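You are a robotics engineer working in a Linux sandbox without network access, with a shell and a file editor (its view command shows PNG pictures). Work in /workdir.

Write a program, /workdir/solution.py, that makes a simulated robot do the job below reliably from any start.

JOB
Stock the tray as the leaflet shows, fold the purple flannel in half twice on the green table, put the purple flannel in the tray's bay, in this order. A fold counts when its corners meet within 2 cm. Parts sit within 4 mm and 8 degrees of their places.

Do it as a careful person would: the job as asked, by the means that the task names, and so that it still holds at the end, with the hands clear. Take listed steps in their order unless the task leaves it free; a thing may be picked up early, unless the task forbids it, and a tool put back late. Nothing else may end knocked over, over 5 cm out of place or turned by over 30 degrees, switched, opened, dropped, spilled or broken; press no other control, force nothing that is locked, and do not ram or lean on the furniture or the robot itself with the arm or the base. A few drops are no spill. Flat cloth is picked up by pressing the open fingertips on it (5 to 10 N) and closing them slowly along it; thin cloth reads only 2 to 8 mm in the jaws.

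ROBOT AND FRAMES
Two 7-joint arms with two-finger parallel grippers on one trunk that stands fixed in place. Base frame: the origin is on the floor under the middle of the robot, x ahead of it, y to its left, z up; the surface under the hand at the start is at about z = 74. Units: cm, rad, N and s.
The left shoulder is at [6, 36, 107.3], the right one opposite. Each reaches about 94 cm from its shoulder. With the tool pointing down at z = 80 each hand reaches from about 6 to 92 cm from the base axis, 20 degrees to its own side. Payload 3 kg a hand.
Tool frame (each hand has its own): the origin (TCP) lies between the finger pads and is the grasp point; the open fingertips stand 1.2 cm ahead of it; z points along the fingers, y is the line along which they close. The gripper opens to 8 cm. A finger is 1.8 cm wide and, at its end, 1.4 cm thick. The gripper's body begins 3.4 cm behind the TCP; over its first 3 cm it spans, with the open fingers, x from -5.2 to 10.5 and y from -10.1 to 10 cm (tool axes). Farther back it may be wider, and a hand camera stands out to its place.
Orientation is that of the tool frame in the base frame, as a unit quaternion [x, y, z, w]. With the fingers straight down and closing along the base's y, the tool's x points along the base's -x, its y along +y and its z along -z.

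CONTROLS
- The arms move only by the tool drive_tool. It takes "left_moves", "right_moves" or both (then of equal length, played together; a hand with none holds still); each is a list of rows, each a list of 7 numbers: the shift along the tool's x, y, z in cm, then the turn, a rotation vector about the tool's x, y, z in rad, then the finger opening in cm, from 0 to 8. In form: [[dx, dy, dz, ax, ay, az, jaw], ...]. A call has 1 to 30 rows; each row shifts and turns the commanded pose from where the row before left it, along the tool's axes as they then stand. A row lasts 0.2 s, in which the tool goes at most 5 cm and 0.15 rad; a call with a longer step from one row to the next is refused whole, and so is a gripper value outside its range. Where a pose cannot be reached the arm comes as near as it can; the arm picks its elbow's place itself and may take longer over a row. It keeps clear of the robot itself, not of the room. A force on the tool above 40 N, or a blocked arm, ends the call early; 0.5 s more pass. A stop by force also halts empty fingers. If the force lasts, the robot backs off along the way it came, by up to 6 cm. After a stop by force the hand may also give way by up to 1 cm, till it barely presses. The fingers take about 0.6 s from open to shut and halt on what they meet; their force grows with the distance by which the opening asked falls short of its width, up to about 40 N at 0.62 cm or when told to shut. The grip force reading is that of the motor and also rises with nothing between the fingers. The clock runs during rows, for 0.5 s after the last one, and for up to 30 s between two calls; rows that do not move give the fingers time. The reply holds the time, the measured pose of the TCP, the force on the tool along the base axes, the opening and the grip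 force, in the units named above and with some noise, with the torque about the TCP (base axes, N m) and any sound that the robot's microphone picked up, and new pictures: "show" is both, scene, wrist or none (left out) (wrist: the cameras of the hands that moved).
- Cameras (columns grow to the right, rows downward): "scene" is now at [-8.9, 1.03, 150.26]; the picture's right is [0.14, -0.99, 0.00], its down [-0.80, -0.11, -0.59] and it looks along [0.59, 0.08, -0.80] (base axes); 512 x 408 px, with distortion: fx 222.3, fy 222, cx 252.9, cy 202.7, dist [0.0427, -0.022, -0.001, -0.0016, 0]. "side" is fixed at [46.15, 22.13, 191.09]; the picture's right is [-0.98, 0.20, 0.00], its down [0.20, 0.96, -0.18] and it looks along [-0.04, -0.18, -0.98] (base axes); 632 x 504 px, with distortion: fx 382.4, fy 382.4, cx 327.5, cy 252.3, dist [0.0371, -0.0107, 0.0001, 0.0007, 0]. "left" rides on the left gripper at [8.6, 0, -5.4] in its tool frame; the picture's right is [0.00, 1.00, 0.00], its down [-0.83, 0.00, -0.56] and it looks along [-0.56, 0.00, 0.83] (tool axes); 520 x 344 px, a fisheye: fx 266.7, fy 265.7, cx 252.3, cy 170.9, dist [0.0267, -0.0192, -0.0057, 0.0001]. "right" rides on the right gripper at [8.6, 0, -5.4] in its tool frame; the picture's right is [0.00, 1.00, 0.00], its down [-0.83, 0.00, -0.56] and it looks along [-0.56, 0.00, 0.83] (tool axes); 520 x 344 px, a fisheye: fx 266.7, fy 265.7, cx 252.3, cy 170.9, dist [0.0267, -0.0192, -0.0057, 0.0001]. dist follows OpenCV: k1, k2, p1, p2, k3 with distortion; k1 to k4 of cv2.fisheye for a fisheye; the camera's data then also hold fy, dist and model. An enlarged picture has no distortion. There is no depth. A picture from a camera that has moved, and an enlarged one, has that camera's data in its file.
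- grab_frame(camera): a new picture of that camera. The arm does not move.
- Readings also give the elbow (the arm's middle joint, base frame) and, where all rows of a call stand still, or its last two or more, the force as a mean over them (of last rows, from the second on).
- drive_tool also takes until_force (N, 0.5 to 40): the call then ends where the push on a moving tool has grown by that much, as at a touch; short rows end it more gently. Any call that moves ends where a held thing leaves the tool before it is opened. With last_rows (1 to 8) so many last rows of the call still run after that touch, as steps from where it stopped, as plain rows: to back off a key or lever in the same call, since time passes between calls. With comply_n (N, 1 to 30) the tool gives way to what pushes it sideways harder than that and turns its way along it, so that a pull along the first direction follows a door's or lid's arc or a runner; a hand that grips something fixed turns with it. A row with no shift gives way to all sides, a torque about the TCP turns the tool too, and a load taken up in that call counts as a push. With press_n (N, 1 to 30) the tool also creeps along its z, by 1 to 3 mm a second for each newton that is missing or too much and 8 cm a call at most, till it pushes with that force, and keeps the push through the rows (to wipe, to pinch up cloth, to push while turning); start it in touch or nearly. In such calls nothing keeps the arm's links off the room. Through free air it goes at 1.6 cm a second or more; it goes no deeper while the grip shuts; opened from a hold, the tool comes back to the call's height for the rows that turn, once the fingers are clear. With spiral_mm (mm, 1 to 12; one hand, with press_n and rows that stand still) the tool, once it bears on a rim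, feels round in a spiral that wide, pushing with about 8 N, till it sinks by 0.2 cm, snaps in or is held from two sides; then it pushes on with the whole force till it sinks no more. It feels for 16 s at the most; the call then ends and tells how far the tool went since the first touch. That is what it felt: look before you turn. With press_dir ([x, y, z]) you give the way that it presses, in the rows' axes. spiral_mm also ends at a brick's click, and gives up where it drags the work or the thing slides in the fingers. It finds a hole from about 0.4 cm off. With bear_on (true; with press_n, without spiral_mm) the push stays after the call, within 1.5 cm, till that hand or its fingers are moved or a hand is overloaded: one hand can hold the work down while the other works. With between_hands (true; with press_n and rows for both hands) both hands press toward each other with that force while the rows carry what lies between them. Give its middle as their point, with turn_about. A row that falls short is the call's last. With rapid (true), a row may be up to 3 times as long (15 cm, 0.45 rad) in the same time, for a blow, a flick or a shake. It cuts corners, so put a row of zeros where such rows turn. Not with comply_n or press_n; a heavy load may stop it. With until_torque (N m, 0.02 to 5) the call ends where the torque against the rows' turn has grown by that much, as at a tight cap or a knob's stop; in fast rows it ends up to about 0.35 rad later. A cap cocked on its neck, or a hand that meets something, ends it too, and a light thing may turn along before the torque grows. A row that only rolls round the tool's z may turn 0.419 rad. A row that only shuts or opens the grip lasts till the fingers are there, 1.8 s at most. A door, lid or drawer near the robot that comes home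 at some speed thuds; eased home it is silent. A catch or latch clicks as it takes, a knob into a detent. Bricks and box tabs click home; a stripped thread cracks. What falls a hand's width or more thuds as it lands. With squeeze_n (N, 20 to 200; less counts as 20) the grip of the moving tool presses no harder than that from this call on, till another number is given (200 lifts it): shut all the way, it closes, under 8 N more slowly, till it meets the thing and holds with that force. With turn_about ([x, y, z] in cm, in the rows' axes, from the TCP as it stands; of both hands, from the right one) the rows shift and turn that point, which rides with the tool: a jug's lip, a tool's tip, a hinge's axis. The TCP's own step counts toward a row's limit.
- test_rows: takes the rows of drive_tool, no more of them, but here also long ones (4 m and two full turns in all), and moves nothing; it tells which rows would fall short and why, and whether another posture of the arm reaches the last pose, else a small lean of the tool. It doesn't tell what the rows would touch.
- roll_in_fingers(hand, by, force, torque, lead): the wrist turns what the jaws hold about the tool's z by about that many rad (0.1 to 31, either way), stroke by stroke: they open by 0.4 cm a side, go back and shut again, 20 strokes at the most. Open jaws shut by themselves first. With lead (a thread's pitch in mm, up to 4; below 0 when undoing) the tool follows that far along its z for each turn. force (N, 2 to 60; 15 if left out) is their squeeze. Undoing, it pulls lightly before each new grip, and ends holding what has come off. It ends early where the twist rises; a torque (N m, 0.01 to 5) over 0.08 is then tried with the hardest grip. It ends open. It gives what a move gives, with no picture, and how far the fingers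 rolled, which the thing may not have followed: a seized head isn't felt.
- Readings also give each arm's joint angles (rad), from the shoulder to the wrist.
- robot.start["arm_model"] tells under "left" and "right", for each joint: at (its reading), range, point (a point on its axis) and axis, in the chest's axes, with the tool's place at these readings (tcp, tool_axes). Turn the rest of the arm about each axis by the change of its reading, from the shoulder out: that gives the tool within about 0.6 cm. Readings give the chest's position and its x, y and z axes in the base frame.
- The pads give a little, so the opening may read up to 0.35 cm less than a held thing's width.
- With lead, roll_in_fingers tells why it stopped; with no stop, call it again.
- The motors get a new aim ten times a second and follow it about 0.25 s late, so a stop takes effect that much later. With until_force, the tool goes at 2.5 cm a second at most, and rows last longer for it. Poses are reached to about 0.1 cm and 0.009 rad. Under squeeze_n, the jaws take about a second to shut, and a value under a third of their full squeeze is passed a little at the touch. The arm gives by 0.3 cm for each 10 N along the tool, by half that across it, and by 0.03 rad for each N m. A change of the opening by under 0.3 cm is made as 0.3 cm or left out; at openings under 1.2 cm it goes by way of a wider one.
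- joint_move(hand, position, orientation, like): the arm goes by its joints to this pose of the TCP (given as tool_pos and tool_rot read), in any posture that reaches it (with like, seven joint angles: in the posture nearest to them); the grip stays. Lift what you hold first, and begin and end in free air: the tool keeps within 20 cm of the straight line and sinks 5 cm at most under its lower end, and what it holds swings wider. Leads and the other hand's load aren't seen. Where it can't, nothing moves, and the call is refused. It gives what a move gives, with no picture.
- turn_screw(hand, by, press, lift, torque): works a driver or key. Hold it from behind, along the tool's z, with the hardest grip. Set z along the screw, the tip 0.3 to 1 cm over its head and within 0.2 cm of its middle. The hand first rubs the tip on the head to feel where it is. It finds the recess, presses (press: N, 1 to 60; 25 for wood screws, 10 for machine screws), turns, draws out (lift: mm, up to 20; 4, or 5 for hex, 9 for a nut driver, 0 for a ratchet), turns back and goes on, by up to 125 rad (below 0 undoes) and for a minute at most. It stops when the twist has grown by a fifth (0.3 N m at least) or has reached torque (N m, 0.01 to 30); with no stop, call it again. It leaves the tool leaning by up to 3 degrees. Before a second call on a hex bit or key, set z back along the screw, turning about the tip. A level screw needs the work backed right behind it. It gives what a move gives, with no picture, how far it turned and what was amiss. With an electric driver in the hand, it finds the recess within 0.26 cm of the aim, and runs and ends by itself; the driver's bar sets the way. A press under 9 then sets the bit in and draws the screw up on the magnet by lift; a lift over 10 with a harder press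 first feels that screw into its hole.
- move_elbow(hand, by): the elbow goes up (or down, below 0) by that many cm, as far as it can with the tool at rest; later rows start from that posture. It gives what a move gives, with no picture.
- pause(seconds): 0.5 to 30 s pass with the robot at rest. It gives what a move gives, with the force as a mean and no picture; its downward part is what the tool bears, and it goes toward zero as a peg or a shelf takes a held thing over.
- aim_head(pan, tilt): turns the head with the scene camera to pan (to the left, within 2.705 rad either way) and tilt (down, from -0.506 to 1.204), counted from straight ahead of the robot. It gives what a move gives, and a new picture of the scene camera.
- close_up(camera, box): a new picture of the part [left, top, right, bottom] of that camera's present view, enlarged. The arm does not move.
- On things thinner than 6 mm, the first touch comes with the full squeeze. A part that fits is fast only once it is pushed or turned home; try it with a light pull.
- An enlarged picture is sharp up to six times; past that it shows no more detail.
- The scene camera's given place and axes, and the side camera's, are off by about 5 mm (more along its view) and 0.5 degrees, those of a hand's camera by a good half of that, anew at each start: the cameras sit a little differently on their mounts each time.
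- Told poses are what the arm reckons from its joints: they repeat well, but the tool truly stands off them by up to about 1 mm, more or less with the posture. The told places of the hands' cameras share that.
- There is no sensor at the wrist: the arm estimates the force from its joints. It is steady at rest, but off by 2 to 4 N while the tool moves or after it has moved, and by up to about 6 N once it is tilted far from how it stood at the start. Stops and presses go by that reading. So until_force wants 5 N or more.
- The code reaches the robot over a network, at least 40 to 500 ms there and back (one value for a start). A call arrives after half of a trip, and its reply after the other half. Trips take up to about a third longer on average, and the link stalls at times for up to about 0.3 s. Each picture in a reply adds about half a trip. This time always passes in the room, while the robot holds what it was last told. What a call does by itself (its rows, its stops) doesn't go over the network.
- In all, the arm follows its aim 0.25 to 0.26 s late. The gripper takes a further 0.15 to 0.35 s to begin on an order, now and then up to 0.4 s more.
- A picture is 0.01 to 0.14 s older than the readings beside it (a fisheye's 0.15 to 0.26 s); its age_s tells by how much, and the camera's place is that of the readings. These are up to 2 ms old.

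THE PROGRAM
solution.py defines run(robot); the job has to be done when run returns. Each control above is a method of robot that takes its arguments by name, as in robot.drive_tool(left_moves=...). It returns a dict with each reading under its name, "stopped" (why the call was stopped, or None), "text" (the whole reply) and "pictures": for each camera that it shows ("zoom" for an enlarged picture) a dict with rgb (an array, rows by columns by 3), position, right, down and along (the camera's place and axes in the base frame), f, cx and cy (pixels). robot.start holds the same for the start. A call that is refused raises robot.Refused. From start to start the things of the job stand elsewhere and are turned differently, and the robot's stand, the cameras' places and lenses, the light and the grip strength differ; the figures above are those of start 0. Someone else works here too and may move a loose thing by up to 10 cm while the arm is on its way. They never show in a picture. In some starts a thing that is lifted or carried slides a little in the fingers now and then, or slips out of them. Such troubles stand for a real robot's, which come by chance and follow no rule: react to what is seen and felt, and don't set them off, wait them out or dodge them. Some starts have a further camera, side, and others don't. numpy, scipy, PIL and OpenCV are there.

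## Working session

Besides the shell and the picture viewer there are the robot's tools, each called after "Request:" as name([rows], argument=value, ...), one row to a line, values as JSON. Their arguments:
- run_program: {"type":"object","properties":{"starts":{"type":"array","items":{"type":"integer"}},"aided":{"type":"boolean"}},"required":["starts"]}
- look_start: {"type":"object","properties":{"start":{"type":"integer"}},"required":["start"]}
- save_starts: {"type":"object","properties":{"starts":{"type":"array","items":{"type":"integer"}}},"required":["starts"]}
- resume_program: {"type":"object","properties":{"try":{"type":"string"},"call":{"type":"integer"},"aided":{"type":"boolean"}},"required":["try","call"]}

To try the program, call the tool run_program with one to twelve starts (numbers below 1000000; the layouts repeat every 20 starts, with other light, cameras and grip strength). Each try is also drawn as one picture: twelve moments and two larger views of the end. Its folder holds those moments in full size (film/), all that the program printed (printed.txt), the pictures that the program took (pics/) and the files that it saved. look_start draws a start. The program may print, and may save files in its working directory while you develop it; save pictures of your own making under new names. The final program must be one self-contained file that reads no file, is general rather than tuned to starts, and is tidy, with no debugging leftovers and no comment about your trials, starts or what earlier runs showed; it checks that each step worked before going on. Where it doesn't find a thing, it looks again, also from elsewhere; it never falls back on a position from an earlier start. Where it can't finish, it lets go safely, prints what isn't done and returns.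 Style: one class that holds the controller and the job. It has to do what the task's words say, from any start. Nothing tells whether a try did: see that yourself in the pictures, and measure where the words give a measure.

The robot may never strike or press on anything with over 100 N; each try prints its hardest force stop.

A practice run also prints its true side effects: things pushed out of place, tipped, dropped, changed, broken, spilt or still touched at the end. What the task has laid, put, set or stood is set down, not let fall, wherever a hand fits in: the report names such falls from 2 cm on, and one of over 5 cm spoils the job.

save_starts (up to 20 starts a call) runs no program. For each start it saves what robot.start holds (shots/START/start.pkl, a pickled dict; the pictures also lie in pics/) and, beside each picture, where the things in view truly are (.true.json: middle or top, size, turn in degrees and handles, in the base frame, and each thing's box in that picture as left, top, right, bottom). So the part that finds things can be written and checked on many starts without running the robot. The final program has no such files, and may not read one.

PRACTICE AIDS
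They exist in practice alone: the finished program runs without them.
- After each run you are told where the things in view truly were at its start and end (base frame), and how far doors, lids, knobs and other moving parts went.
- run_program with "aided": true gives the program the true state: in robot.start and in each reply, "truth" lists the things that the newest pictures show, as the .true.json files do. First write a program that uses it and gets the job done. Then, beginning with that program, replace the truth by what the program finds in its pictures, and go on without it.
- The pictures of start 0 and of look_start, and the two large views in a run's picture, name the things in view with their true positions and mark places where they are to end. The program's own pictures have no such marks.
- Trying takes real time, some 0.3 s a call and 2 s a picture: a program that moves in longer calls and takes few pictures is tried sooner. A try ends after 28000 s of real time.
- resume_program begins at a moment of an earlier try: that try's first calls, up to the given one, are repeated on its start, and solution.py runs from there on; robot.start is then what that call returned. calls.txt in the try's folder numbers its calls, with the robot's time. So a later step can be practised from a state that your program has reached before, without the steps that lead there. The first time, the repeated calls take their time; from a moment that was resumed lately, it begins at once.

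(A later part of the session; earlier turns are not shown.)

```bash
cd /workdir; ls; ls src; wc -l src/*; cat build.py; cat ed.py; cat mk.py
```

```text
base.py
build.py
cam.py
cv.py
dv.py
e1.py
e10.py
e11.py
e12.py
e2.py
e3.py
e4.py
e5.py
e6.py
e7.py
e8.py
e9.py
ed.py
fitlib.py
g1.py
g2.py
g3.py
g4.py
g5.py
ga.py
gb.py
gc.py
gd.py
ge.py
ge2.py
gf.py
gg.py
gs.py
ik.py
lab.pkl
lab_bands.pkl
lab_cases.pkl
m.py
m_car.py
m_cloth.py
m_exp.py
m_lay.py
m_top.py
mk.py
mont.py
p1.py
p2.py
p3.py
p4.py
p5.py
p6.py
p7.py
p8.py
p9.py
pics
runs
shots
solution.py
src
src_bak1
src_bak2
src_bak3
src_bak4
start0
summ.py
t1.py
t10.py
t11.py
t12.py
t13.py
t14.py
t15.py
t16.py
t17.py
t18.py
t19.py
t2.py
t20.py
t21.py
t22.py
t23.py
t24.py
t25.py
t26.py
t27.py
t28.py
t3.py
t4.py
t5.py
t6.py
t7.py
t8.py
t9.py
tt.py
v
a2_cloth.py
a_vision.py
b_plan.py
c_job.py
d_cloth.py
e_main.py
z_debug.py
   113 src/a2_cloth.py
   571 src/a_vision.py
   100 src/b_plan.py
   698 src/c_job.py
   381 src/d_cloth.py
    41 src/e_main.py
    43 src/z_debug.py
  1947 total
import sys,re,glob
final='final' in sys.argv; main=[a for a in sys.argv[1:] if a.endswith('.py')]
F=['src/a_vision.py','src/a2_cloth.py','src/b_plan.py','src/c_job.py','src/d_cloth.py',main[0] if main else 'src/e_main.py']+([] if final else ['src/z_debug.py'])
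import os
s=''.join(open(f).read() for f in F if os.path.exists(f))
if final: s=''.join(l for l in s.splitlines(True) if '#DBG' not in l)
open('solution.py','w').write(s);compile(s,'solution.py','exec');print(len(s.splitlines()),'lines')
def sub(f,a,b):
    f='/workdir/src/'+f;s=open(f).read();assert s.count(a)==1,(f,a[:60],s.count(a));open(f,'w').write(s.replace(a,b))
# python3 mk.py main.py runs/X ... : dev build with the states of those runs embedded
import sys,pickle,glob,subprocess,numpy as np
subprocess.run(['python3','build.py',sys.argv[1]]);SS=[]
for run in sys.argv[2:]:
    D=[pickle.load(open(f,'rb')) for f in sorted(glob.glob(run+'/d*.pkl'))]
    M={}
    for d in D:
        if d['picture'].get('model')=='fisheye':
            h=min(d['tool'],key=lambda h:np.linalg.norm(d['tool'][h][:3,3]-d['picture']['position']));M[h]=d['mount'].tolist()
        else: M['scene']=d['mount'].tolist()
    C=[d for d in D if d['name']=='cloth'];d=C[0] if C else D[-1]
    SS.append(dict(run=run,tray=d['tray'].tolist(),mounts=M,face=d['boxes'][-1][0].tolist(),parts={k:v.round(4).tolist() for k,v in d['parts'].items()},
              keys=[np.r_[c['tool']['right'][:3,3],c['tool']['left'][:3,3]].round(2).tolist() for c in C]))
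open('solution.py','a').write('''
STATES = %r
def restore(job):
    key = np.r_[job.tool('right')[:3, 3], job.tool('left')[:3, 3]]
    STATE = min(STATES, key=lambda S: norm(np.array(S['keys']) - key, axis=1).min()); log('RESTORE', STATE['run'], '%%.2f' %% norm(np.array(STATE['keys']) - key, axis=1).min())
    job.tray = np.array(STATE['tray']); job.leaflet = np.array(STATE['face']) @ inv(FACE)
    for k, v in STATE['mounts'].items(): job.mounts[k][:] = v
    job.parts = {k: np.array(v) for k, v in STATE['parts'].items()}; job.stocked = set(job.parts)
    job.order = sorted(BOTTLES, key=lambda n: job.parts[n][0, 3])
    job.front, job.right = job.tray[0, 3] - 26, job.tray[1, 3] - 101; job.spoil = 0; job.run = int(STATE['run'].split('start')[1])
    for h in SHOULDERS: job.jaw[h] = 0.0 if job.gap(h) < 1.5 else min(job.gap(h), 8)
'''%SS)
```

```bash
cd /workdir; cat src/d_cloth.py
```

```text
    # ------------------------------------------------------------ handling the flannel

    def see_flannel(self, hand):
        """The flannel's whole outline, seen from above by the hand; the head looks for it when it is lost."""
        for _ in range(5):
            if self.flannel is None:
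                self.survey()
                outline = flannel_outline(self.scene)
                self.flannel = self.tray[:2, 3] + (0, -55) if outline is None else outline.middle
            view = self.look_down(hand, at(self.flannel, TABLE), 44 if self.folds else 53, above=5)
            outline = flannel_outline(view)
            cloth(self, view, 'see')  #DBG
            self.flannel = None if outline is None else outline.middle
            if outline is not None and outline.seen.mean() > 0.97:
                return outline
        raise LookupError('the flannel was not found')

    def holds_flannel(self, *hands):
        return all(self.gap(hand) > 0.12 for hand in hands)

    def stand_by(self):
        """Brings the left hand beside the tray, out of the right one's way, its arm stretched and its elbow up."""
        if apart(self.tool('left'), WAITING)[0] > 2:
            self.travel('left', WAITING, 8)
        if abs(self.reading['left_joint angles'][2]) > 0.6:
            self.untangle('left', WAITING)

    def hover_over(self, hand, tip, inward, yaw, layers):
        """Brings the open hand over the place of a pinch; returns its view and the outline in it."""
        there = self.travel(hand, raised(pinch_pose(tip, inward, yaw, layers), 9), PINCHES[layers][1])
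        view = self.look(hand)
        cloth(self, view, 'hover', centre=tip); log('    joints', hand, self.reading[hand + '_joint angles'])  #DBG
        return view, flannel_outline(view, TABLE + 0.3 * layers ** 0.5) if there else None

    def aim_at_corner(self, hand, corner, yaw):
        """A pinch of the corner as the hand sees it from close by, or None if it isn't there."""
        view, outline = self.hover_over(hand, corner.tip, corner.inward, yaw, 1)
        if outline is None:
            return None
        for near in sorted(outline_corners(outline), key=lambda near: near.flaw):
            if norm(near.tip - corner.tip) < 3 and near.inward @ corner.inward > 0.8:
                return SimpleNamespace(tip=near.tip, inward=near.inward, yaw=yaw, view=view)
        offsets = outline.points - corner.tip
        offset = offsets[(offsets @ corner.inward + 99 * (~outline.seen | (norm(offsets, axis=1) > 6))).argmin()]
        if norm(offset) < 3.5 and abs(offset @ corner.inward) < 1.5:
            return SimpleNamespace(tip=corner.tip + offset, inward=corner.inward, yaw=yaw, view=view)
        return None

    def pinch(self, aims, layers, skim=0.0):
        """Presses the fingers on the flannel's rim and shuts them slowly, the inner one staying where it is.

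        With skim they stay that much higher, so as to take only the uppermost layer.
        """
        opening = PINCHES[layers][1]
        poses = {hand: raised(pinch_pose(aim.tip, aim.inward, aim.yaw, layers), skim + FLOOR * self.over_tray(aim.tip))
                 for hand, aim in aims.items()}
        if not self.drive({hand: [(raised(X, 2), opening)] for hand, X in poses.items()}, step=3, rest=2):
            return False
        if any(flannel_moved(aim.view, self.look(hand), aim.tip) for hand, aim in aims.items()):
            return False
        self.drive({hand: [(X, opening)] for hand, X in poses.items()}, step=0.7)
        log('    press', *[self.reading[hand + '_ft_force'][2] for hand in aims], *['z%.2f' % (self.tool(hand)[2, 3] - TABLE) for hand in aims])  #DBG
        poses = {hand: self.tool(hand) if self.reading[hand + '_ft_force'][2] > 12 else X for hand, X in poses.items()}
        self.drive({hand: [(pose(at(aims[hand].inward * (opening / 2 - 0.2) * part, 0)) @ X, opening * (1 - part))
                           for part in np.linspace(0, 1, 9)[1:]] for hand, X in poses.items()}, rest=3)
        log('    pinch', layers, *[self.gap(hand) for hand in aims], *[self.reading[hand + '_ft_force'][2] for hand in aims], *['z%.2f' % (self.tool(hand)[2, 3] - TABLE) for hand in aims])  #DBG
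        if self.holds_flannel(*aims):
            return True
        self.release({hand: aim.inward for hand, aim in aims.items()}, opening)
        return False

    def release(self, inwards, opening, still=1.0, rise=0.0):
        """Cracks the jaws, opens them slowly with the inner finger about still so that the rim unrolls, and lifts."""
        crack = max(self.gap(hand) for hand in inwards) + 0.9
        self.drive({hand: [(self.tool(hand), crack)] * 3 for hand in inwards})
        paths = {}
        for hand, inward in inwards.items():
            steps = [(pose(at(-inward * still * (opening - crack) / 2, rise) * part) @ self.tool(hand),
                      crack + (opening - crack) * part) for part in np.minimum(np.arange(1, 9) / 6, 1)]
            paths[hand] = steps + [(raised(steps[-1][0], 9), opening)]
        self.drive(paths, step=3)

    def drag_target(self, tip, inward):
        """A free place far out from a point of the rim, to which the right hand can draw it, and its worth."""
        places = grid(self.front + np.arange(19, 32, 3), np.arange(self.right + 8, self.tray_side() - 9)).reshape(-1, 2)
        worth = np.minimum(norm(places - tip, axis=1), 48) * (1.2 - unit(places - tip) @ inward)
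        worth -= 100 * (norm(places - SHOULDERS['right'][:2], axis=1) > 76) + 0.8 * abs(places[:, 0] - self.front - 22)
        return places[worth.argmax()], worth.max()

    def tray_side(self):
        """The y of the tray's right side."""
        return apply(self.tray, TRAY_SKIN)[:, 1].min()

    def over_tray(self, xy):
        return bool((abs(apply(inv(self.tray), at(xy, 0))[:2]) < (11, 18)).all())

    def drag_path(self, corner, target):
        """The way of a dragged corner, which starts outward, and the turn of the flannel that trails behind it."""
        bend = np.clip(corner.tip - 9 * corner.inward, (self.front + 9, self.right + 6), (np.inf, self.tray_side() - 9))
        start, tail = corner.tip + 3 * corner.inward, corner.tip + 22 * corner.inward
        path = [(1 - t) ** 2 * start + 2 * t * (1 - t) * bend + t ** 2 * target for t in np.linspace(0, 1, 13)]
        for point in path:
            tail = point + 19 * unit(tail - point)
        return path, wrap(heading(tail - target) - heading(corner.inward))

    def drag(self, corner, target, lift=False, skim=0.0):
        """Draws a corner along the table, which rolls out what is folded under. A lift lets layers fall apart."""
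        path, shoulder = self.drag_path(corner, target)[0], SHOULDERS['right'][:2]
        turn = wrap(heading(path[-2] - target) - heading(corner.inward))
        swing = turn - heading(target - shoulder) + heading(corner.tip - shoulder)
        yaw = heading(corner.tip - shoulder) + MID_ROLL['right'] - np.clip(swing, -90, 90) / 2
        aim = self.aim_at_corner('right', corner, yaw)
        self.dragged = corner
        if aim is None or not self.pinch({'right': aim}, 1, skim):
            return
        start, turn = self.tool('right'), turn - swing + np.clip(swing, -90, 90)
        poses = [within_reach('right', at(point, TABLE + (3 if i < 12 else 2.4)),
                              yaw_and_lean(start)[0] + turn * min(i / 8, 1))
                 for i, point in enumerate([start[:2, 3]] + path[1:])]
        if lift or corner.tip[1] > self.tray_side():
            poses[:9] = map(raised, poses[:1] * 2 + poses[2:9], (8, 36, 33, 28, 23, 18, 13, 8, 4))
        log('  drag', corner.tip, 'flaw %.1f' % corner.flaw, 'to', target, 'turn %.0f' % turn, 'LIFT' * bool(lift), 'SKIM %.1f' % skim if skim else '')  #DBG
        self.move('right', poses, step=2.5)
        inward = self.tool('right')[:2, 1] * np.sign(start[:2, 1] @ aim.inward)
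        self.dragged = SimpleNamespace(tip=self.tool('right')[:2, 3] - 3.5 * inward, inward=inward)
        self.flannel = self.tool('right')[:2, 3] + 15 * unit(path[-2] - target)
        self.release({'right': inward}, 4.5)

    def can_drag(self, corner):
        return self.strain('right', pinch_pose(corner.tip, corner.inward, 45, 1), 4.5, self.obstacles(), 0.5) < np.inf

    def edge_pinches(self, edge, obstacles):
        """For each hand its end of the edge and its yaw there, or None if the two hands don't get at the ends."""
        ends = dict(zip(('right', 'left'), sorted(edge, key=lambda corner: corner.tip[1])))
        across = heading(ends['right'].tip - ends['left'].tip)
        yaws = {'left': across, 'right': across + 180}
        poses = {hand: pinch_pose(end.tip, end.inward, yaws[hand], 1) for hand, end in ends.items()}
        if side_by_side(poses) and all(end.tip[0] > self.front + 1.5 and self.strain(
                hand, poses[hand], 4.5, obstacles, 0.6) < np.inf for hand, end in ends.items()):
            return {hand: (ends[hand], yaws[hand]) for hand in ends}
        return None

    def take_edge(self, pinches):
        """Pinches both ends of an edge; tells whether both hands hold."""
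        aims = {}
        for hand, (corner, yaw) in pinches.items():
            aims[hand] = self.aim_at_corner(hand, corner, yaw)
            if aims[hand] is None:
                return False
        return self.pinch(aims, 1)

    def bringing_drag(self, outline, edges):
        """The corner and the target of the drag after which both hands most surely get at one of the edges."""
        obstacles, best = self.obstacles(), (0.0, None)
        targets = grid(self.front + np.arange(9, 26, 2), self.tray_side() - np.arange(8, 18, 3)).reshape(-1, 2)
        for rank, edge in enumerate(edges):
            for corner, target in itertools.product(filter(self.can_drag, edge), targets):
                turn, merit = self.drag_path(corner, target)[1], -0.5 * (corner is edge[1]) - 0.2 * rank
                for error in (-12, 0, 12):
                    X = standing(target, turn + error, 0) @ standing(-corner.tip - 2.6 * corner.inward, 0, 0)
                    moved = [SimpleNamespace(tip=X[:2, :2] @ end.tip + X[:2, 3], inward=X[:2, :2] @ end.inward)
                             for end in edge]
                    x, y, _ = apply(X, at(outline.points, 0)).T
                    merit += (x.min() > self.front - 6 and y.max() < self.tray_side() - 2
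                              and self.edge_pinches(moved, obstacles) is not None)
                merit -= (abs(turn) / 200 + 3 * (unit(target - corner.tip) @ corner.inward > 0.45)
                          + max(20 - norm(target - corner.tip), 0) / 10)
                best = max(best, (merit, (corner, target)), key=lambda option: option[0])
        log('  bring merit %.1f' % best[0])  #DBG
        return best[1]

    def spread_step(self, outline):
        """Folds the flannel if it lies flat, lays it out by an edge if it lies mostly open, and else drags it."""
        corners = outline_corners(outline)
        edges = flannel_edges(outline, corners) if outline.area > 0.7 * SIDE ** 2 else []
        flat = len(edges) == 4 and outline.area > 0.935 * SIDE ** 2
        self.idle = self.idle + 1 if outline.area < self.area + 45 else 0
        smooth, self.laid, self.area = flat or self.laid, False, outline.area
        for edge in sorted(edges, key=lambda edge: smooth and edge[0].inward[0] + edge[1].inward[0] < 0):
            pinches = self.edge_pinches(edge, self.obstacles())
            if pinches and (self.idle % 4 < 3 or self.brought):
                self.brought = False
                return self.take_edge(pinches) and self.lay_out(smooth)

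        def promise(corner):
            again = norm(corner.tip - self.dragged.tip) < 4
            same_way = abs(corner.inward @ self.dragged.inward) * (self.idle > 0 and not flat)
            sides = sum(end is corner for edge in edges for end in edge)
            return (self.drag_target(corner.tip, corner.inward)[1] / 25 - corner.flaw - 3 * again - 4 * same_way
                    + 2.2 * sides + self.random.random() * (1 + self.idle / 2))

        self.stand_by()
        bringing = None if self.brought or self.idle % 4 == 3 else self.bringing_drag(outline, edges)
        self.brought = bringing is not None
        if self.brought:
            return self.drag(*bringing)
        lift = self.idle % 4 > 1 and outline.area < 0.7 * SIDE ** 2
        skim = self.random.choice((0.85, 0.85 if outline.area > 0.33 * SIDE ** 2 else 1.8))
        skim *= lift and (self.idle % 4 == 2 or outline.area < 0.58 * SIDE ** 2)
        ranked = sorted(corners + outline_flanks(outline), key=promise, reverse=True)
        for corner in filter(self.can_drag, list(self.random.permutation(corners)) * bool(skim) + ranked):
            return self.drag(corner, self.drag_target(corner.tip, corner.inward)[0], lift, skim)

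    def carry_edge(self, stages, **options):
        """Moves both hands through stages (middle, yaw of the fold, span, turn of the jaws toward the diagonals)."""
        paths = {hand: [(within_reach(hand, middle + at(side * width / 2 * bearing(yaw + 90), 0),
                                      yaw - side * (90 + turn)), 0.0) for middle, yaw, width, turn in stages]
                 for hand, side in (('left', 1), ('right', -1))}
        return self.drive(paths, **options) and self.holds_flannel('left', 'right')

    def lay_out(self, fold):
        """Lifts the flannel by the two held corners, lays it flat away from the robot and, if asked, folds it back."""
        near, y = max(self.front + 5, 37), self.tray_side() - 5 - SIDE / 2
        left, right = self.tool('left')[:3, 3], self.tool('right')[:3, 3]
        middle, yaw, width = (left + right) / 2, heading(left - right) - 90, norm(left - right)
        turn = wrap(yaw - 90 - yaw_and_lean(self.tool('left'))[0])
        fold = bool(fold and turn > 0)
        top = at(np.maximum((middle[:2] + self.flannel) / 2, (near + 3, -np.inf)), TABLE + 32)
        hang = np.array([near - 6.5, y, TABLE + 32])
        rising = [(middle + 6 * UP, yaw, width, turn)]
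        rising += [(middle + 6 * UP + (top - middle - 6 * UP) * t, yaw * (1 - t / 2), SPAN, turn * (1 - t))
                   for t in (0.25, 0.5, 0.75, 1)]
        rising += [(top + (hang - top) * t, yaw * (1 - t) / 2, SPAN, 0) for t in (0.5, 1)]
        obstacles = self.obstacles()
        laying = [(np.array([near + x, y, TABLE + z]), 0, SPAN, 0)
                  for x, z in ((-6.5, 29.7), (-0.5, 27), (3.5, 24.5), (13.5, 15),
                               (19, 10), (22, 7.3), (24.5, 5), (27.5, 3.5))
                  if x < 15 or self.strain('left', within_reach('left', (near + x, y + SPAN / 2, TABLE + z), -90),
                                           0, obstacles, 1) < np.inf]
        arc = [(np.array([near + x, y, TABLE + z]), 0, SPAN, turn) for x, z, turn in
               ((24.5, 7, 0), (20, 9, 10), (15, 8.5, 30), (10, 7, 45)) if near + x < laying[-1][0][0]]
        self.flannel = np.array([near + 12, y])
        if not (self.carry_edge(rising, step=2.5, rest=8) and self.carry_edge(laying + arc * fold, step=1.8, rest=2)):
            return self.abandon('left', 'right')
        tips = fold and self.lying_corners({'left': (near, y + SIDE / 2), 'right': (near, y - SIDE / 2)})
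        if not tips:
            log('  LAY FLAT', fold)  #DBG
            self.laid = self.carry_edge(arc[::-1] * fold + [laying[-1][:3] + (-45,)], step=1.8, rest=2) and not fold
            return self.release({'left': bearing(-135), 'right': bearing(135)}, 4.5)
        self.finish_fold(tips)

    def finish_fold(self, tips):
        """Lays the two held corners on the two that lie at tips."""
        for back, height in ((2, 2.2), (0, 0)):
            across = unit(tips['left'] - tips['right'])
            along = across[::-1] * (1, -1)
            end = at((tips['left'] + tips['right']) / 2 + (2.2 + back) * along + 0.95 * across, TABLE + 2.8 + height)
            if not self.carry_edge([(end, heading(along), SPAN + 0.7, 45)], step=1.5, rest=2):
                return self.abandon('left', 'right')
            for hand, side in (('left', 1), ('right', -1)) if back else ():
                view = self.look(hand)
                tip = fit_corner(flannel_outline(view), tips[hand], (along, -side * across), (5, 5))
                log('    servo', hand, None if tip is None else tip - tips[hand]); cloth(self, view, 'servo', centre=tips[hand], marks=[] if tip is None else [tip])  #DBG
                tips[hand] = tips[hand] if tip is None else tip
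        log('    end', end, tips)  #DBG
        self.release({'left': unit(along - across), 'right': unit(along + across)}, 5)
        self.folds, self.fold_yaw, self.flannel = 1, heading(along), end[:2] + 4.5 * along

    def lying_corners(self, expected):
        """The two corners that lie on the table, if each hand sees its own flat and they are a side apart."""
        tips = {}
        for hand, place in expected.items():
            view = self.look(hand)
            cloth(self, view, 'lying', centre=np.array(place))  #DBG
            outline = flannel_outline(view)
            corners = [corner for corner in (outline_corners(outline) if outline else [])
                       if corner.flaw < 2.8 and norm(corner.tip - place) < 7 and corner.inward[0] > 0.3]
            if not corners:
                return None
            tips[hand] = min(corners, key=lambda corner: corner.flaw).tip
        return tips if abs(norm(tips['left'] - tips['right']) - SIDE) < 1.6 else None

    def abandon(self, *hands):
        """Lays what the hands still hold on the table, drawing it out as it sinks, and lets go."""
        log('  ABANDON', [self.gap(hand) for hand in hands])  #DBG
        holding = [hand for hand in hands if self.holds_flannel(hand)]
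        for hand in set(hands) - set(holding):
            self.park(hand)
        if holding:
            middle = np.mean([self.tool(hand)[:3, 3] for hand in holding], axis=0)
            end = np.array([self.front + 22, self.tray_side() - (22 if len(holding) > 1 else 8), TABLE + 3])
            if holding == ['right']:
                end[1] = self.right + 20
            self.drive({hand: [(within_reach(hand, self.tool(hand)[:3, 3] + end - middle,
                                             yaw_and_lean(self.tool(hand))[0]), 0.0)] for hand in holding}, step=2)
            self.release({hand: np.zeros(2) for hand in holding}, 4.5)
        self.folds, self.flannel = 0, None

    def second_fold(self, box):
        """Takes the right end of the folded flannel by its middle and lays it on the left end."""
        along, across = box.axes
        first, last = (box.middle - box.size[0] / 2 * along + side * box.size[1] / 2 * across for side in (-1, 1))
        yaw = heading(along)
        view, outline = self.hover_over('right', first + SIDE / 4 * along, across, yaw, 2)
        first = outline and fit_corner(outline, first, (along, across), (12, 6))
        if first is None:
            return
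        aim = SimpleNamespace(tip=first + SIDE / 4 * along, inward=across, yaw=yaw, view=view)
        if not self.pinch({'right': aim}, 2):
            return
        start = self.tool('right')[:2, 3]
        end = last + (SIDE / 4 - 0.15) * along - 3.75 * across
        poses = [hand_pose(at(start + (end - start) * (1 - np.cos(np.pi * t)) / 2,
                              TABLE + 2.3 + 1.5 * t + 7 * np.sin(np.pi * t)), yaw, (7 - 26 * t) * across)
                 for t in np.linspace(0, 1, 13)[1:]]
        if self.move('right', poses[:-1], step=2, rest=2):
            view = self.look('right')
            found = fit_corner(flannel_outline(view, TABLE + 0.4), last, (along, -across), (8, 5))
            log('    servo', None if found is None else found - last); cloth(self, view, 'servo2', centre=last, marks=[] if found is None else [found])  #DBG
            shift = np.zeros(2) if found is None else found - last
            if self.move('right', [pose(at(shift, 0)) @ poses[-1]], step=1.5, rest=2):
                self.folds, self.flannel = 2, box.middle + SIDE / 4 * across
                log('    end', self.tool('right')[:3, 3], 'first', first, 'last', last + shift)  #DBG
        self.release({'right': -across}, 6, rise=1.0)

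    def put_in_bay(self, box):
        """Takes the packet by its open side, near its four corners, and lays it in the middle of the bay."""
        along, across = box.axes
        yaw, corner = heading(-across), box.middle - box.size[0] / 2 * along + box.size[1] / 2 * across
        self.park('right')
        self.sight_tray(self.look_down('left', self.tray[:3, 3], 32))
        view, outline = self.hover_over('left', corner - 5 * across, along, yaw, 4)
        corner = outline and fit_corner(outline, corner, (along, -across), (12, 12))
        if corner is None or not self.pinch({'left': SimpleNamespace(tip=corner - 5 * across, inward=along, view=view,
                                                                     yaw=yaw)}, 4):
            return
        if self.gap('left') < 1 and not self.thin_pinch:
            self.thin_pinch = True
            return self.release({'left': along}, 6.5, still=0.7, rise=1.2)
        start, packet = self.tool('left'), standing(corner, heading(along))
        bay = self.tray @ standing(np.add(BAY, (-8.4, 8.3)), 0, FLOOR)
        held, yaw = apply(inv(packet), start[:3, 3])[:2], yaw_and_lean(inv(packet) @ start)[0]

        def over(frame, part, z, lean):
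            """The hand's pose that part of the way from the pinch to the packet's far corner."""
            return within_reach('left', apply(frame, at(held + part * ((15.5, -12) - held), z)),
                                heading(frame[:, 0]) + yaw, lean * frame[:2, 1])

        lifting = [raised(start, 2), over(packet, 0.35, 7.8, 0), over(packet, 0.8, 19, 0), over(bay, 0.9, 19, 0)]
        laying = [over(bay, *stage) for stage in ((0.9, 14.5, 0), (0.6, 10.3, 0), (0.25, 6, 6), (0, 3.6, 8))]
        if self.move('left', lifting, step=2, rest=4) and self.holds_flannel('left'):
            self.move('left', laying, step=1.5, rest=2)
            self.fold_yaw, self.flannel = heading(bay[:, 0]), apply(self.tray, at(BAY, 0))[:2]
            return self.release({'left': bay[:2, 0]}, 6.5, still=0.7, rise=1.8)
        self.abandon('left')
        self.folds = 2

    def beyond_bay(self, outline):
        """How far the outline stands out over the bay's floor along the tray's two axes, with its sign."""
        inside = apply(inv(self.tray), at(outline.points, 0))[:, :2] - BAY
        return np.maximum(inside.max(0) - 9.8, 0) + np.minimum(inside.min(0) + 9.8, 0)

    def fold_and_store(self):
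        """Looks at the flannel and takes the next step that its state calls for, until it lies folded in the bay."""
        self.survey()
        self.front, self.right = find_table(self.scene)
        self.spoil = SPOIL[int(self.scene.rgb.sum()) % len(SPOIL)]  #DBG
        self.calibrate_hand('right', (-3, -9, DECK), ((55, 22, 0), (20, 24, 0), (90, 32, 0), (60, 36, -12)))
        for _ in range(ROUNDS):
            hand = 'left' if self.folds == 2 and apart(self.tool('right'), PARKED['right'])[0] < 2 else 'right'
            if hand == 'right':
                self.stand_by()
            outline = self.see_flannel(hand)
            box, beyond = flannel_box(outline, self.fold_yaw), self.beyond_bay(outline)
            log('state', self.folds, 't', self.reading['t'], 'area %.0f' % outline.area, box.size, 'fill %.2f' % box.fill, beyond)  #DBG
            if self.folds and (abs(box.size - (SIDE / 2 + 0.7, SIDE / self.folds + 0.7)).max() > 2 or box.fill < 0.88):
                self.folds, self.idle = 0, 1
            if self.folds and self.folds == self.spoil: log('SPOIL', self.folds); self.folds, self.idle, self.spoil = 0, 1, 0  #DBG
            if self.folds == 0:
                self.spread_step(outline)
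            elif self.folds == 1:
                self.second_fold(box)
            elif norm(beyond) > 5:
                self.put_in_bay(box)
            elif norm(beyond) > 0:
                self.slide(hand_pose(at(box.middle, TABLE + 5.5), -90, (0, 10)),
                           -self.tray[:2, :2] @ (beyond + np.sign(beyond)))
            else:
                return True
        return False
```

```bash
cd /workdir; sed -n 1,360p src/c_job.py
```

```text
# ---------------------------------------------------------------- the controller and the job

class WelcomeTrayJob:
    """Moves both arms, keeps track of what the cameras have shown, and does the job step by step."""

    def __init__(self, robot):
        self.robot = robot
        self.reading = robot.start
        self.jaw = dict.fromkeys(SHOULDERS, 8.0)
        self.mounts = {camera: np.zeros(6) for camera in ('scene', 'left', 'right')}
        self.scene = self.tray = self.leaflet = self.order = None
        self.parts = {}
        self.votes = {}
        self.tries = dict.fromkeys(SHAPES, 0)
        self.stocked = set()
        self.spare_spots = []
        self.front = self.right = self.flannel = None
        self.dragged = SimpleNamespace(tip=np.zeros(2), inward=np.zeros(2))
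        self.area = self.idle = 0
        self.laid = self.brought = self.thin_pinch = False
        self.random = np.random.default_rng(0)
        self.folds = 0
        self.fold_yaw = 0

    # ------------------------------------------------------------ moving

    def tool(self, hand):
        X = pose(self.reading[hand + '_tool_pos'])
        X[:3, :3] = Rotation.from_quat(self.reading[hand + '_tool_rot']).as_matrix()
        return X

    def gap(self, hand):
        return self.reading[hand + '_finger_gap']

    def rows(self, paths, step, turn=8.2):
        """Rows for paths given as {hand: [(pose, opening), ...]}, all of one length and played together."""
        now = {hand: self.tool(hand) for hand in paths}
        rows = {hand: [] for hand in paths}
        for stage in zip(*paths.values()):
            ways = [apart(now[hand], X) for hand, (X, _) in zip(paths, stage)]
            count = int(max(max(far / step, angle / turn) for far, angle in ways)) + 1
            for hand, (X, opening) in zip(paths, stage):
                shift = now[hand][:3, :3].T @ (X[:3, 3] - now[hand][:3, 3]) / count
                spin = Rotation.from_matrix(now[hand][:3, :3].T @ X[:3, :3]).as_rotvec() / count
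                rows[hand] += [[*Rotation.from_rotvec(-i * spin).apply(shift), *spin, opening] for i in range(count)]
                now[hand] = X
        return {hand: np.array(rows[hand]).tolist() for hand in rows}

    def drive(self, paths, step=4.5, rest=1, **options):
        """Plays the paths; tells whether all hands got to their ends without a stop."""
        rows = self.rows(paths, step)
        way = max(apart(self.tool(hand), path[-1][0])[0] for hand, path in paths.items())
        for hand, path in paths.items():
            self.jaw[hand] = float(path[-1][1])
            rows[hand] += [[0.0] * 6 + [self.jaw[hand]]] * rest
        for first in range(0, len(rows[hand]), 30):
            self.reading = self.robot.drive_tool(
                **{hand + '_moves': rows[hand][first:first + 30] for hand in rows}, **options)
            if self.reading['stopped']:
                if 'as was asked' not in self.reading['stopped']: log('  STOP', self.reading['stopped'][:110])  #DBG
                return False
        misses = np.array([apart(self.tool(hand), path[-1][0]) for hand, path in paths.items()])
        if not (misses < (0.6 + 0.02 * way, 4)).all(): log('  SHORT', misses.ravel(), [p[-1][0][:3, 3] for p in paths.values()])  #DBG
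        return bool((misses < (0.6 + 0.02 * way, 4)).all())

    def move(self, hand, poses, opening=None, **options):
        opening = self.jaw[hand] if opening is None else opening
        return self.drive({hand: [(X, opening) for X in poses]}, **options)

    def grip(self, hand, opening):
        self.jaw[hand] = opening
        self.reading = self.robot.drive_tool(**{hand + '_moves': [[0.0] * 6 + [opening]] * 2})

    def way_to(self, hand, end):
        """A route on which the hand passes over all the things."""
        start = self.tool(hand)
        body = corners_of(hand_boxes(np.eye(4), 8))
        height = OVER_PARTS - min((body @ X[2, :3]).min() for X in route(hand, start, end, 0))
        for extra in (0, 5, 10, 15, 20):
            poses = route(hand, start, end, height + extra)
            if self.leaflet is None or min(box_distance(box, apply(self.leaflet, LEAFLET_SKIN)).min()
                                           for X in poses[:-1] for box in hand_boxes(X, 8)[-3:]) > 1:
                break
        return poses

    def travel(self, hand, end, opening=None):
        poses = self.way_to(hand, end)
        opening = self.jaw[hand] if opening is None else opening
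        if self.drive({hand: [(poses[0], self.jaw[hand])] + [(X, opening) for X in poses[1:]]}, rest=2):
            return True
        if self.reading['stopped']:
            return False
        self.untangle(hand, poses[-2])
        return self.move(hand, [end], opening, rest=2)

    def carry(self, shape, held, end):
        """Brings the part in the left hand to the end pose, a little above whatever lies under its way."""
        obstacles, poses = self.obstacles(), route('left', self.tool('left'), end @ inv(held), 0)
        floor = TABLE + 2 if len(self.parts) == len(SHAPES) - 1 else OVER_PARTS
        heights = []
        for X in poses[:-1]:
            boxes = hand_boxes(X, self.gap('left')) + [(X @ held, shape.low, shape.high)]
            near = np.vstack([obstacles[norm(obstacles[:, :2] - X[:2, 3], axis=1) < 26], (0, 0, 0)])
            lifts = floor - corners_of(boxes)[:, 2].min() + np.arange(14)
            heights.append(X[2, 3] + next((lift for lift in lifts if min(
                box_distance(box, near - lift * UP).min() for box in boxes) > 1.6), lifts[-1]))
        heights = np.maximum(maximum_filter1d(heights, 3), [self.tool('left')[2, 3]] + [0] * (len(heights) - 1))
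        over = [raised(X, z - X[2, 3]) for X, z in zip(poses, heights)]
        if not self.move('left', over + poses[-1:], step=3.5, rest=2) and not self.reading['stopped']:
            self.move('left', [raised(self.tool('left'), 15)])
            self.untangle('left', raised(poses[-1], 15))
            self.move('left', poses[-1:], rest=2)

    def untangle(self, hand, X):
        """Goes by the joints to a pose in free air that the rows didn't reach, with the elbow up."""
        side = np.sign(SHOULDERS[hand][1])
        azimuth, roll = np.radians([heading(X[:3, 3] - SHOULDERS[hand]), wrist_roll(hand, X)])
        like = [-side * azimuth, 0.3, 0, 2, 0, 1.2, side * roll]
        log('  untangle', hand, self.reading[hand + '_joint angles'], np.round(like, 2))  #DBG
        try:
            self.reading = self.robot.joint_move(hand=hand, position=X[:3, 3].tolist(), like=list(map(float, like)),
                                                 orientation=Rotation.from_matrix(X[:3, :3]).as_quat().tolist())
        except self.robot.Refused:
            pass

    def park(self, *hands):
        for hand in hands or SHOULDERS:
            if apart(self.tool(hand), PARKED[hand])[0] > 2:
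                self.travel(hand, PARKED[hand], 8)

    # ------------------------------------------------------------ looking

    def view_of(self, camera, picture):
        boxes = [box for hand in SHOULDERS
                 for box in hand_boxes(self.tool(hand), self.gap(hand))[:7 if hand == camera else None]]
        if self.leaflet is not None:
            boxes.append((self.leaflet @ FACE, (-1.5, -FACE_HALF - 2, -2), (6, FACE_HALF + 2, FACE_HEIGHT + 1.5)))
        return make_view(picture, self.mounts[camera], boxes)

    def look(self, camera):
        reply = self.robot.grab_frame(camera=camera)
        note(self, reply)  #DBG
        return self.view_of(camera, reply['pictures'][camera])

    def look_closer(self, camera, view, points):
        """An enlarged picture of the part of the camera's present view that holds the points."""
        pixels = project(view, points)
        size = np.array(view.rgb.shape[1::-1])
        half = np.clip((np.ptp(pixels, axis=0) / size).max() / 2, 0.09, 0.5) * size
        centre = np.clip((pixels.min(0) + pixels.max(0)) / 2, half, size - half)
        reply = self.robot.close_up(camera=camera, box=[int(edge) for edge in (*(centre - half), *(centre + half))])
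        return self.view_of(camera, reply['pictures']['zoom'])

    def viewpoint(self, target, yaw, distance, pitch=0, above=0):
        """The pose from which a hand's camera has the target at that distance and angle above its axis."""
        X = hand_pose((0, 0, 0), yaw, pitch * bearing(yaw))
        across, ahead = distance * bearing(124 - above)
        return pose(target - apply(X, (8.6 + across, 0, ahead - 5.4))) @ X

    def look_down(self, hand, target, distance, turn=0, above=0):
        """Views the target as steeply as the hand's reach allows."""
        yaw = heading(target - SHOULDERS[hand]) + turn
        poses = [self.viewpoint(target, yaw, distance, pitch, above) for pitch in (-22, -12, 0, 12)]
        self.travel(hand, max(poses, key=lambda X: min(reach_margin(hand, X), 1.5)), 8)
        return self.look(hand)

    def obstacles(self, *but):
        """Points all over the things on the table."""
        return np.vstack([apply(self.leaflet, LEAFLET_SKIN), apply(self.tray, TRAY_SKIN)]
                         + [apply(X, SHAPES[name].skin) for name, X in self.parts.items() if name not in but])

    def part_boxes(self, but=None):
        """What may hide the given part or, without one, the tray."""
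        boxes = [(X, SHAPES[name].low, SHAPES[name].high) for name, X in self.parts.items() if name != but]
        return boxes + [(self.tray, *block) for block in TRAY_BLOCKS if but]

    def ground(self, name, xy):
        """The height of what a part with its middle over xy rests on."""
        x, y, _ = apply(inv(self.tray), at(xy, 0))
        if abs(x) > 11 or abs(y) > 18:
            return TABLE
        if name == 'soap' and 'dish' in self.parts and norm(xy[:2] - self.parts['dish'][:2, 3]) < 1.5:
            return self.parts['dish'][2, 3] + 0.5
        sockets = HOLES if name in BOTTLES else [TUMBLER_HOLE] if name == 'tumbler' else [RECESS]
        if y < 3 or norm(np.array(sockets) - (x, y), axis=1).min() < 0.6:
            return TABLE + FLOOR
        return TABLE + (1.4 if x < 0 and y < 12.4 else DECK)

    def survey(self):
        """Finds the tray, the leaflet and the parts with the head's camera, turning it until they show."""
        self.park()
        for pan, tilt in ((0.1, 0.88), (0.35, 0.8), (-0.2, 0.8), (0.1, 0.65)):
            self.reading = self.robot.aim_head(pan=pan, tilt=tilt)
            self.scene = self.look('scene')
            tray = find_tray(self.scene)
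            if self.order is None:
                self.leaflet = None
                self.scene = self.view_of('scene', self.scene.picture)
                leaflet = find_leaflet(self.scene)
                if leaflet is not None:
                    rim = apply(leaflet, FACE_CORNERS * (1, 1.1, 1.05))
                    self.order = read_leaflet(self.look_closer('scene', self.scene, rim), leaflet)
                    self.leaflet = leaflet
                    self.scene = self.view_of('scene', self.scene.picture)
            if tray is not None and self.order is not None:
                if self.tray is None or apart(tray, self.tray)[0] > 1.5:
                    self.move_tray(tray)
                return
        raise LookupError('the tray or the leaflet was not found')

    def survey_parts(self):
        """Looks over the whole table in enlarged pictures for the parts that aren't in their places yet."""
        self.survey()
        centres = [self.tray[:3, 3] + (-8, y, 0) for y in (27, -5, -37)]
        views = [self.look_closer('scene', self.scene, centre + grid((-19, 16), (-19, 19), [0]).reshape(-1, 3))
                 for centre in centres]
        for name in set(SHAPES) - self.stocked:
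            found = [self.match(view, name, xy) for view, centre in zip(views, centres)
                     for xy in colour_spots(view, name, centre, (34, 28)) if self.on_table(xy)]
            merit, X = max(found, key=lambda match: match[0] - 0.15 * (match[1][2, 3] > TABLE + 0.3), default=(0, None))
            self.parts.pop(name, None)
            self.votes.pop(name, None)
            if merit > 0.5:
                self.parts[name] = X
                log('survey', name, '%.2f' % merit, err(name, X))  #DBG
        around = np.vstack([disc(radius, TABLE) for radius in (1.5, 4)])
        spots = apply(self.tray, at(grid((-19, -10, 0), np.arange(-37, 38, 9.0)).reshape(-1, 2), 0))
        self.spare_spots = [spot for spot in spots if share(self.scene, 'table', around + at(spot, 0)).mean() > 0.8]

    def on_table(self, xy):
        """Whether the table or the tray shows on nearly all sides of the place."""
        around = at(xy, 0) + np.stack([disc(radius, TABLE) for radius in (2.5, 4, 5.5, 7)])
        ground = sum(share(self.scene, colour, around) for colour in ('table', 'wood', 'flannel'))
        return (ground.max(0) > 0.5).mean() > 0.55

    def match(self, view, name, xy):
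        """The merit and the pose of the part if it stands, lies or leans near xy."""
        close = view.picture.get('model') == 'fisheye'
        boxes, z = self.part_boxes(name) if close else (), self.ground(name, xy)
        merit, X = match_part(view, name, xy, z, False, boxes)
        if merit < 0.78 and name != 'dish':
            fallen = match_part(view, name, xy, z, True, boxes)
            if fallen[0] > merit + (0.15 if name == 'soap' else 0.05):
                merit, X = fallen
        if close and 0.4 < merit < 0.85 and self.touches_tray(name, X):
            low = min(self.ground(name, xy + 2.5 * bearing(way)) for way in range(0, 360, 90))
            leaning = match_leaning(view, name, X, low, boxes)
            if leaning[0] > max(merit + 0.07, 0.75) and tilt_of(leaning[1]) > UPRIGHT + 2:
                return leaning
        return merit, X

    def touches_tray(self, name, X):
        """Whether the part is at a wall of the tray or on its deck."""
        return norm(apply(inv(self.tray) @ X, SHAPES[name].skin)[:, None, :2] - TRAY_SKIN[:, :2], axis=-1).min() < 1

    def sight(self, name, view):
        """Finds the part in a hand's view, where it was or else nearby, and notes its pose."""
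        shape, before = SHAPES[name], self.parts.get(name)
        near = view.eye if before is None else apply(before, shape.middle)
        merit, X = (0, None) if before is None else fit_part(view, name, before, self.part_boxes(name))
        if before is not None and merit < 0.85:
            merit, X = max((merit, X), self.match(view, name, near[:2]), key=lambda match: match[0])
        if merit < 0.72:
            for xy in colour_spots(view, name, near, (24, 24)):
                merit, X = max((merit, X), self.match(view, name, xy), key=lambda match: match[0])
        if merit < 0.55:
            log('  not seen', name, '%.2f' % merit); dump(self, view, name, X)  #DBG
            return False
        if before is None or norm(apply(X, shape.middle) - near) > 1:
            self.votes.pop(name, None)
        if tilt_of(X) < UPRIGHT and name in BOTTLES:
            X = self.turn_by_label(name, view, standing(X[:2, 3], 0, X[2, 3]))
        elif tilt_of(X) < UPRIGHT and before is not None:
            turn = heading(before[:, 0]) - heading(X[:, 0])
            X = X @ pose(turn=(0, 0, turn if shape.round else 180 * round(turn / 180)))
        self.parts[name] = X
        log('  sight', name, '%.2f' % merit, err(name, X)); dump(self, view, name, X)  #DBG
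        return True

    def turn_by_label(self, name, view, X):
        boxes = self.part_boxes(name)
        self.votes[name] = self.votes.get(name, 0) + label_votes(view, X, boxes)
        turn, doubt = label_turn(self.votes[name])
        X = X @ pose(turn=(0, 0, turn))
        if doubt < 12:
            X = fit_flat([view], part_lines(BOTTLE, True), X, (4, 3, 2), (0.2, 0.2, 1.5), boxes)[0]
        return X

    def sight_neighbours(self, name, view):
        """Sharpens the places of the parts that stand close to the given one."""
        for other, X in list(self.parts.items()):
            if (other != name and other not in self.stocked and tilt_of(X) < UPRIGHT
                    and apart(X, self.parts[name])[0] < 12
                    and in_sight(view, apply(X, SHAPES[other].skin), self.part_boxes(other)).mean() > 0.6):
                merit, found = self.match(view, other, X[:2, 3])
                if merit > 0.72 and tilt_of(found) < UPRIGHT:
                    self.parts[other] = found

    def sight_tray(self, view, boxes=()):
        """Fits the tray anew in a hand's view; the parts in it go along."""
        boxes = self.part_boxes() + list(boxes)
        X, support = fit_flat([view], tray_lines, self.tray, (7, 4, 3, 2), (0.3, 0.3, 1), boxes)
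        for turns, shifts in ((span(4, 1), level_shifts(2, 0.15)), (span(20, 2), level_shifts(11, 0.4))):
            if support < 0.8:
                poses = [self.tray @ pose(turn=(0, 0, turn)) for turn in turns]
                start = search(view, tray_lines, poses, shifts, 'wood', (0, 0, DECK), boxes)[1]
                found = fit_flat([view], tray_lines, start, (7, 4, 3, 2), boxes=boxes)
                X, support = found if found[1] > support + 0.1 else (X, support)
        log('  tray %.2f' % support, err('tray', X)); dump(self, view, 'tray', X)  #DBG
        if support > 0.63:
            self.move_tray(X)
        return support > 0.63

    def move_tray(self, X):
        for name in self.stocked & set(self.parts):
            self.parts[name] = X @ inv(self.tray) @ self.parts[name]
        self.tray = X

    def calibrate(self, camera, views, free_tray):
        """Fits how the camera truly sits on its mount, from views of the tray."""
        mount, tray = self.mounts[camera], self.tray
        before = mount.copy()

        def place(x):
            mount[:] = before + x[:6]
            return tray @ pose(at(x[6:], 0), (0, 0, x[8])) if free_tray else tray

        spread = ([0.5] * 6 if camera == 'scene' else [0.3] * 6) + [1, 1, 2] * free_tray
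        x, support = fit_edges(views, tray_lines, place, spread, (9, 6, 4, 3, 2, 2), self.part_boxes())
        self.tray = place(x if support > 0.55 else 0 * x)
        for view in views:
            view.eye = camera_frame(view)[0]
        log('calibrate', camera, mount, '%.2f' % support, err('tray', self.tray))  #DBG
        return support > 0.55

    def calibrate_hand(self, hand, target, stations):
        """Views the tray from the stations (yaw, distance, pitch) that the hand can get to."""
        views = []
        for station in stations:
            X = self.viewpoint(apply(self.tray, target), *station)
            if self.strain(hand, X, 8, self.obstacles(), 2) < np.inf and self.travel(hand, X, 8):
                views.append(self.look(hand))
                if hand == 'left' and len(views) == 1:
                    self.tray = search(views[0], tray_lines, [self.tray @ pose(turn=(0, 0, turn))
                                                              for turn in span(6, 1)], level_shifts(5, 0.25))[1]
        return len(views) > 1 and self.calibrate(hand, views, hand == 'left')

    def calibrate_head(self):
        """Brings the head's camera into line with where the left hand has seen the tray."""
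        view = self.look_closer('scene', self.look('scene'), apply(self.tray, TRAY_SKIN * 1.3))
        seen = search(view, tray_lines, [self.tray], level_shifts(4, 0.15))[1]
        right, down = project(view, seen[:3, 3]) - project(view, self.tray[:3, 3])
        self.mounts['scene'][3:5] += np.degrees((-down, right)) / view.picture['f']
        self.calibrate('scene', [view], False)

    # ------------------------------------------------------------ stocking the tray

    def strain(self, hand, X, opening, obstacles, least=0.2):
```

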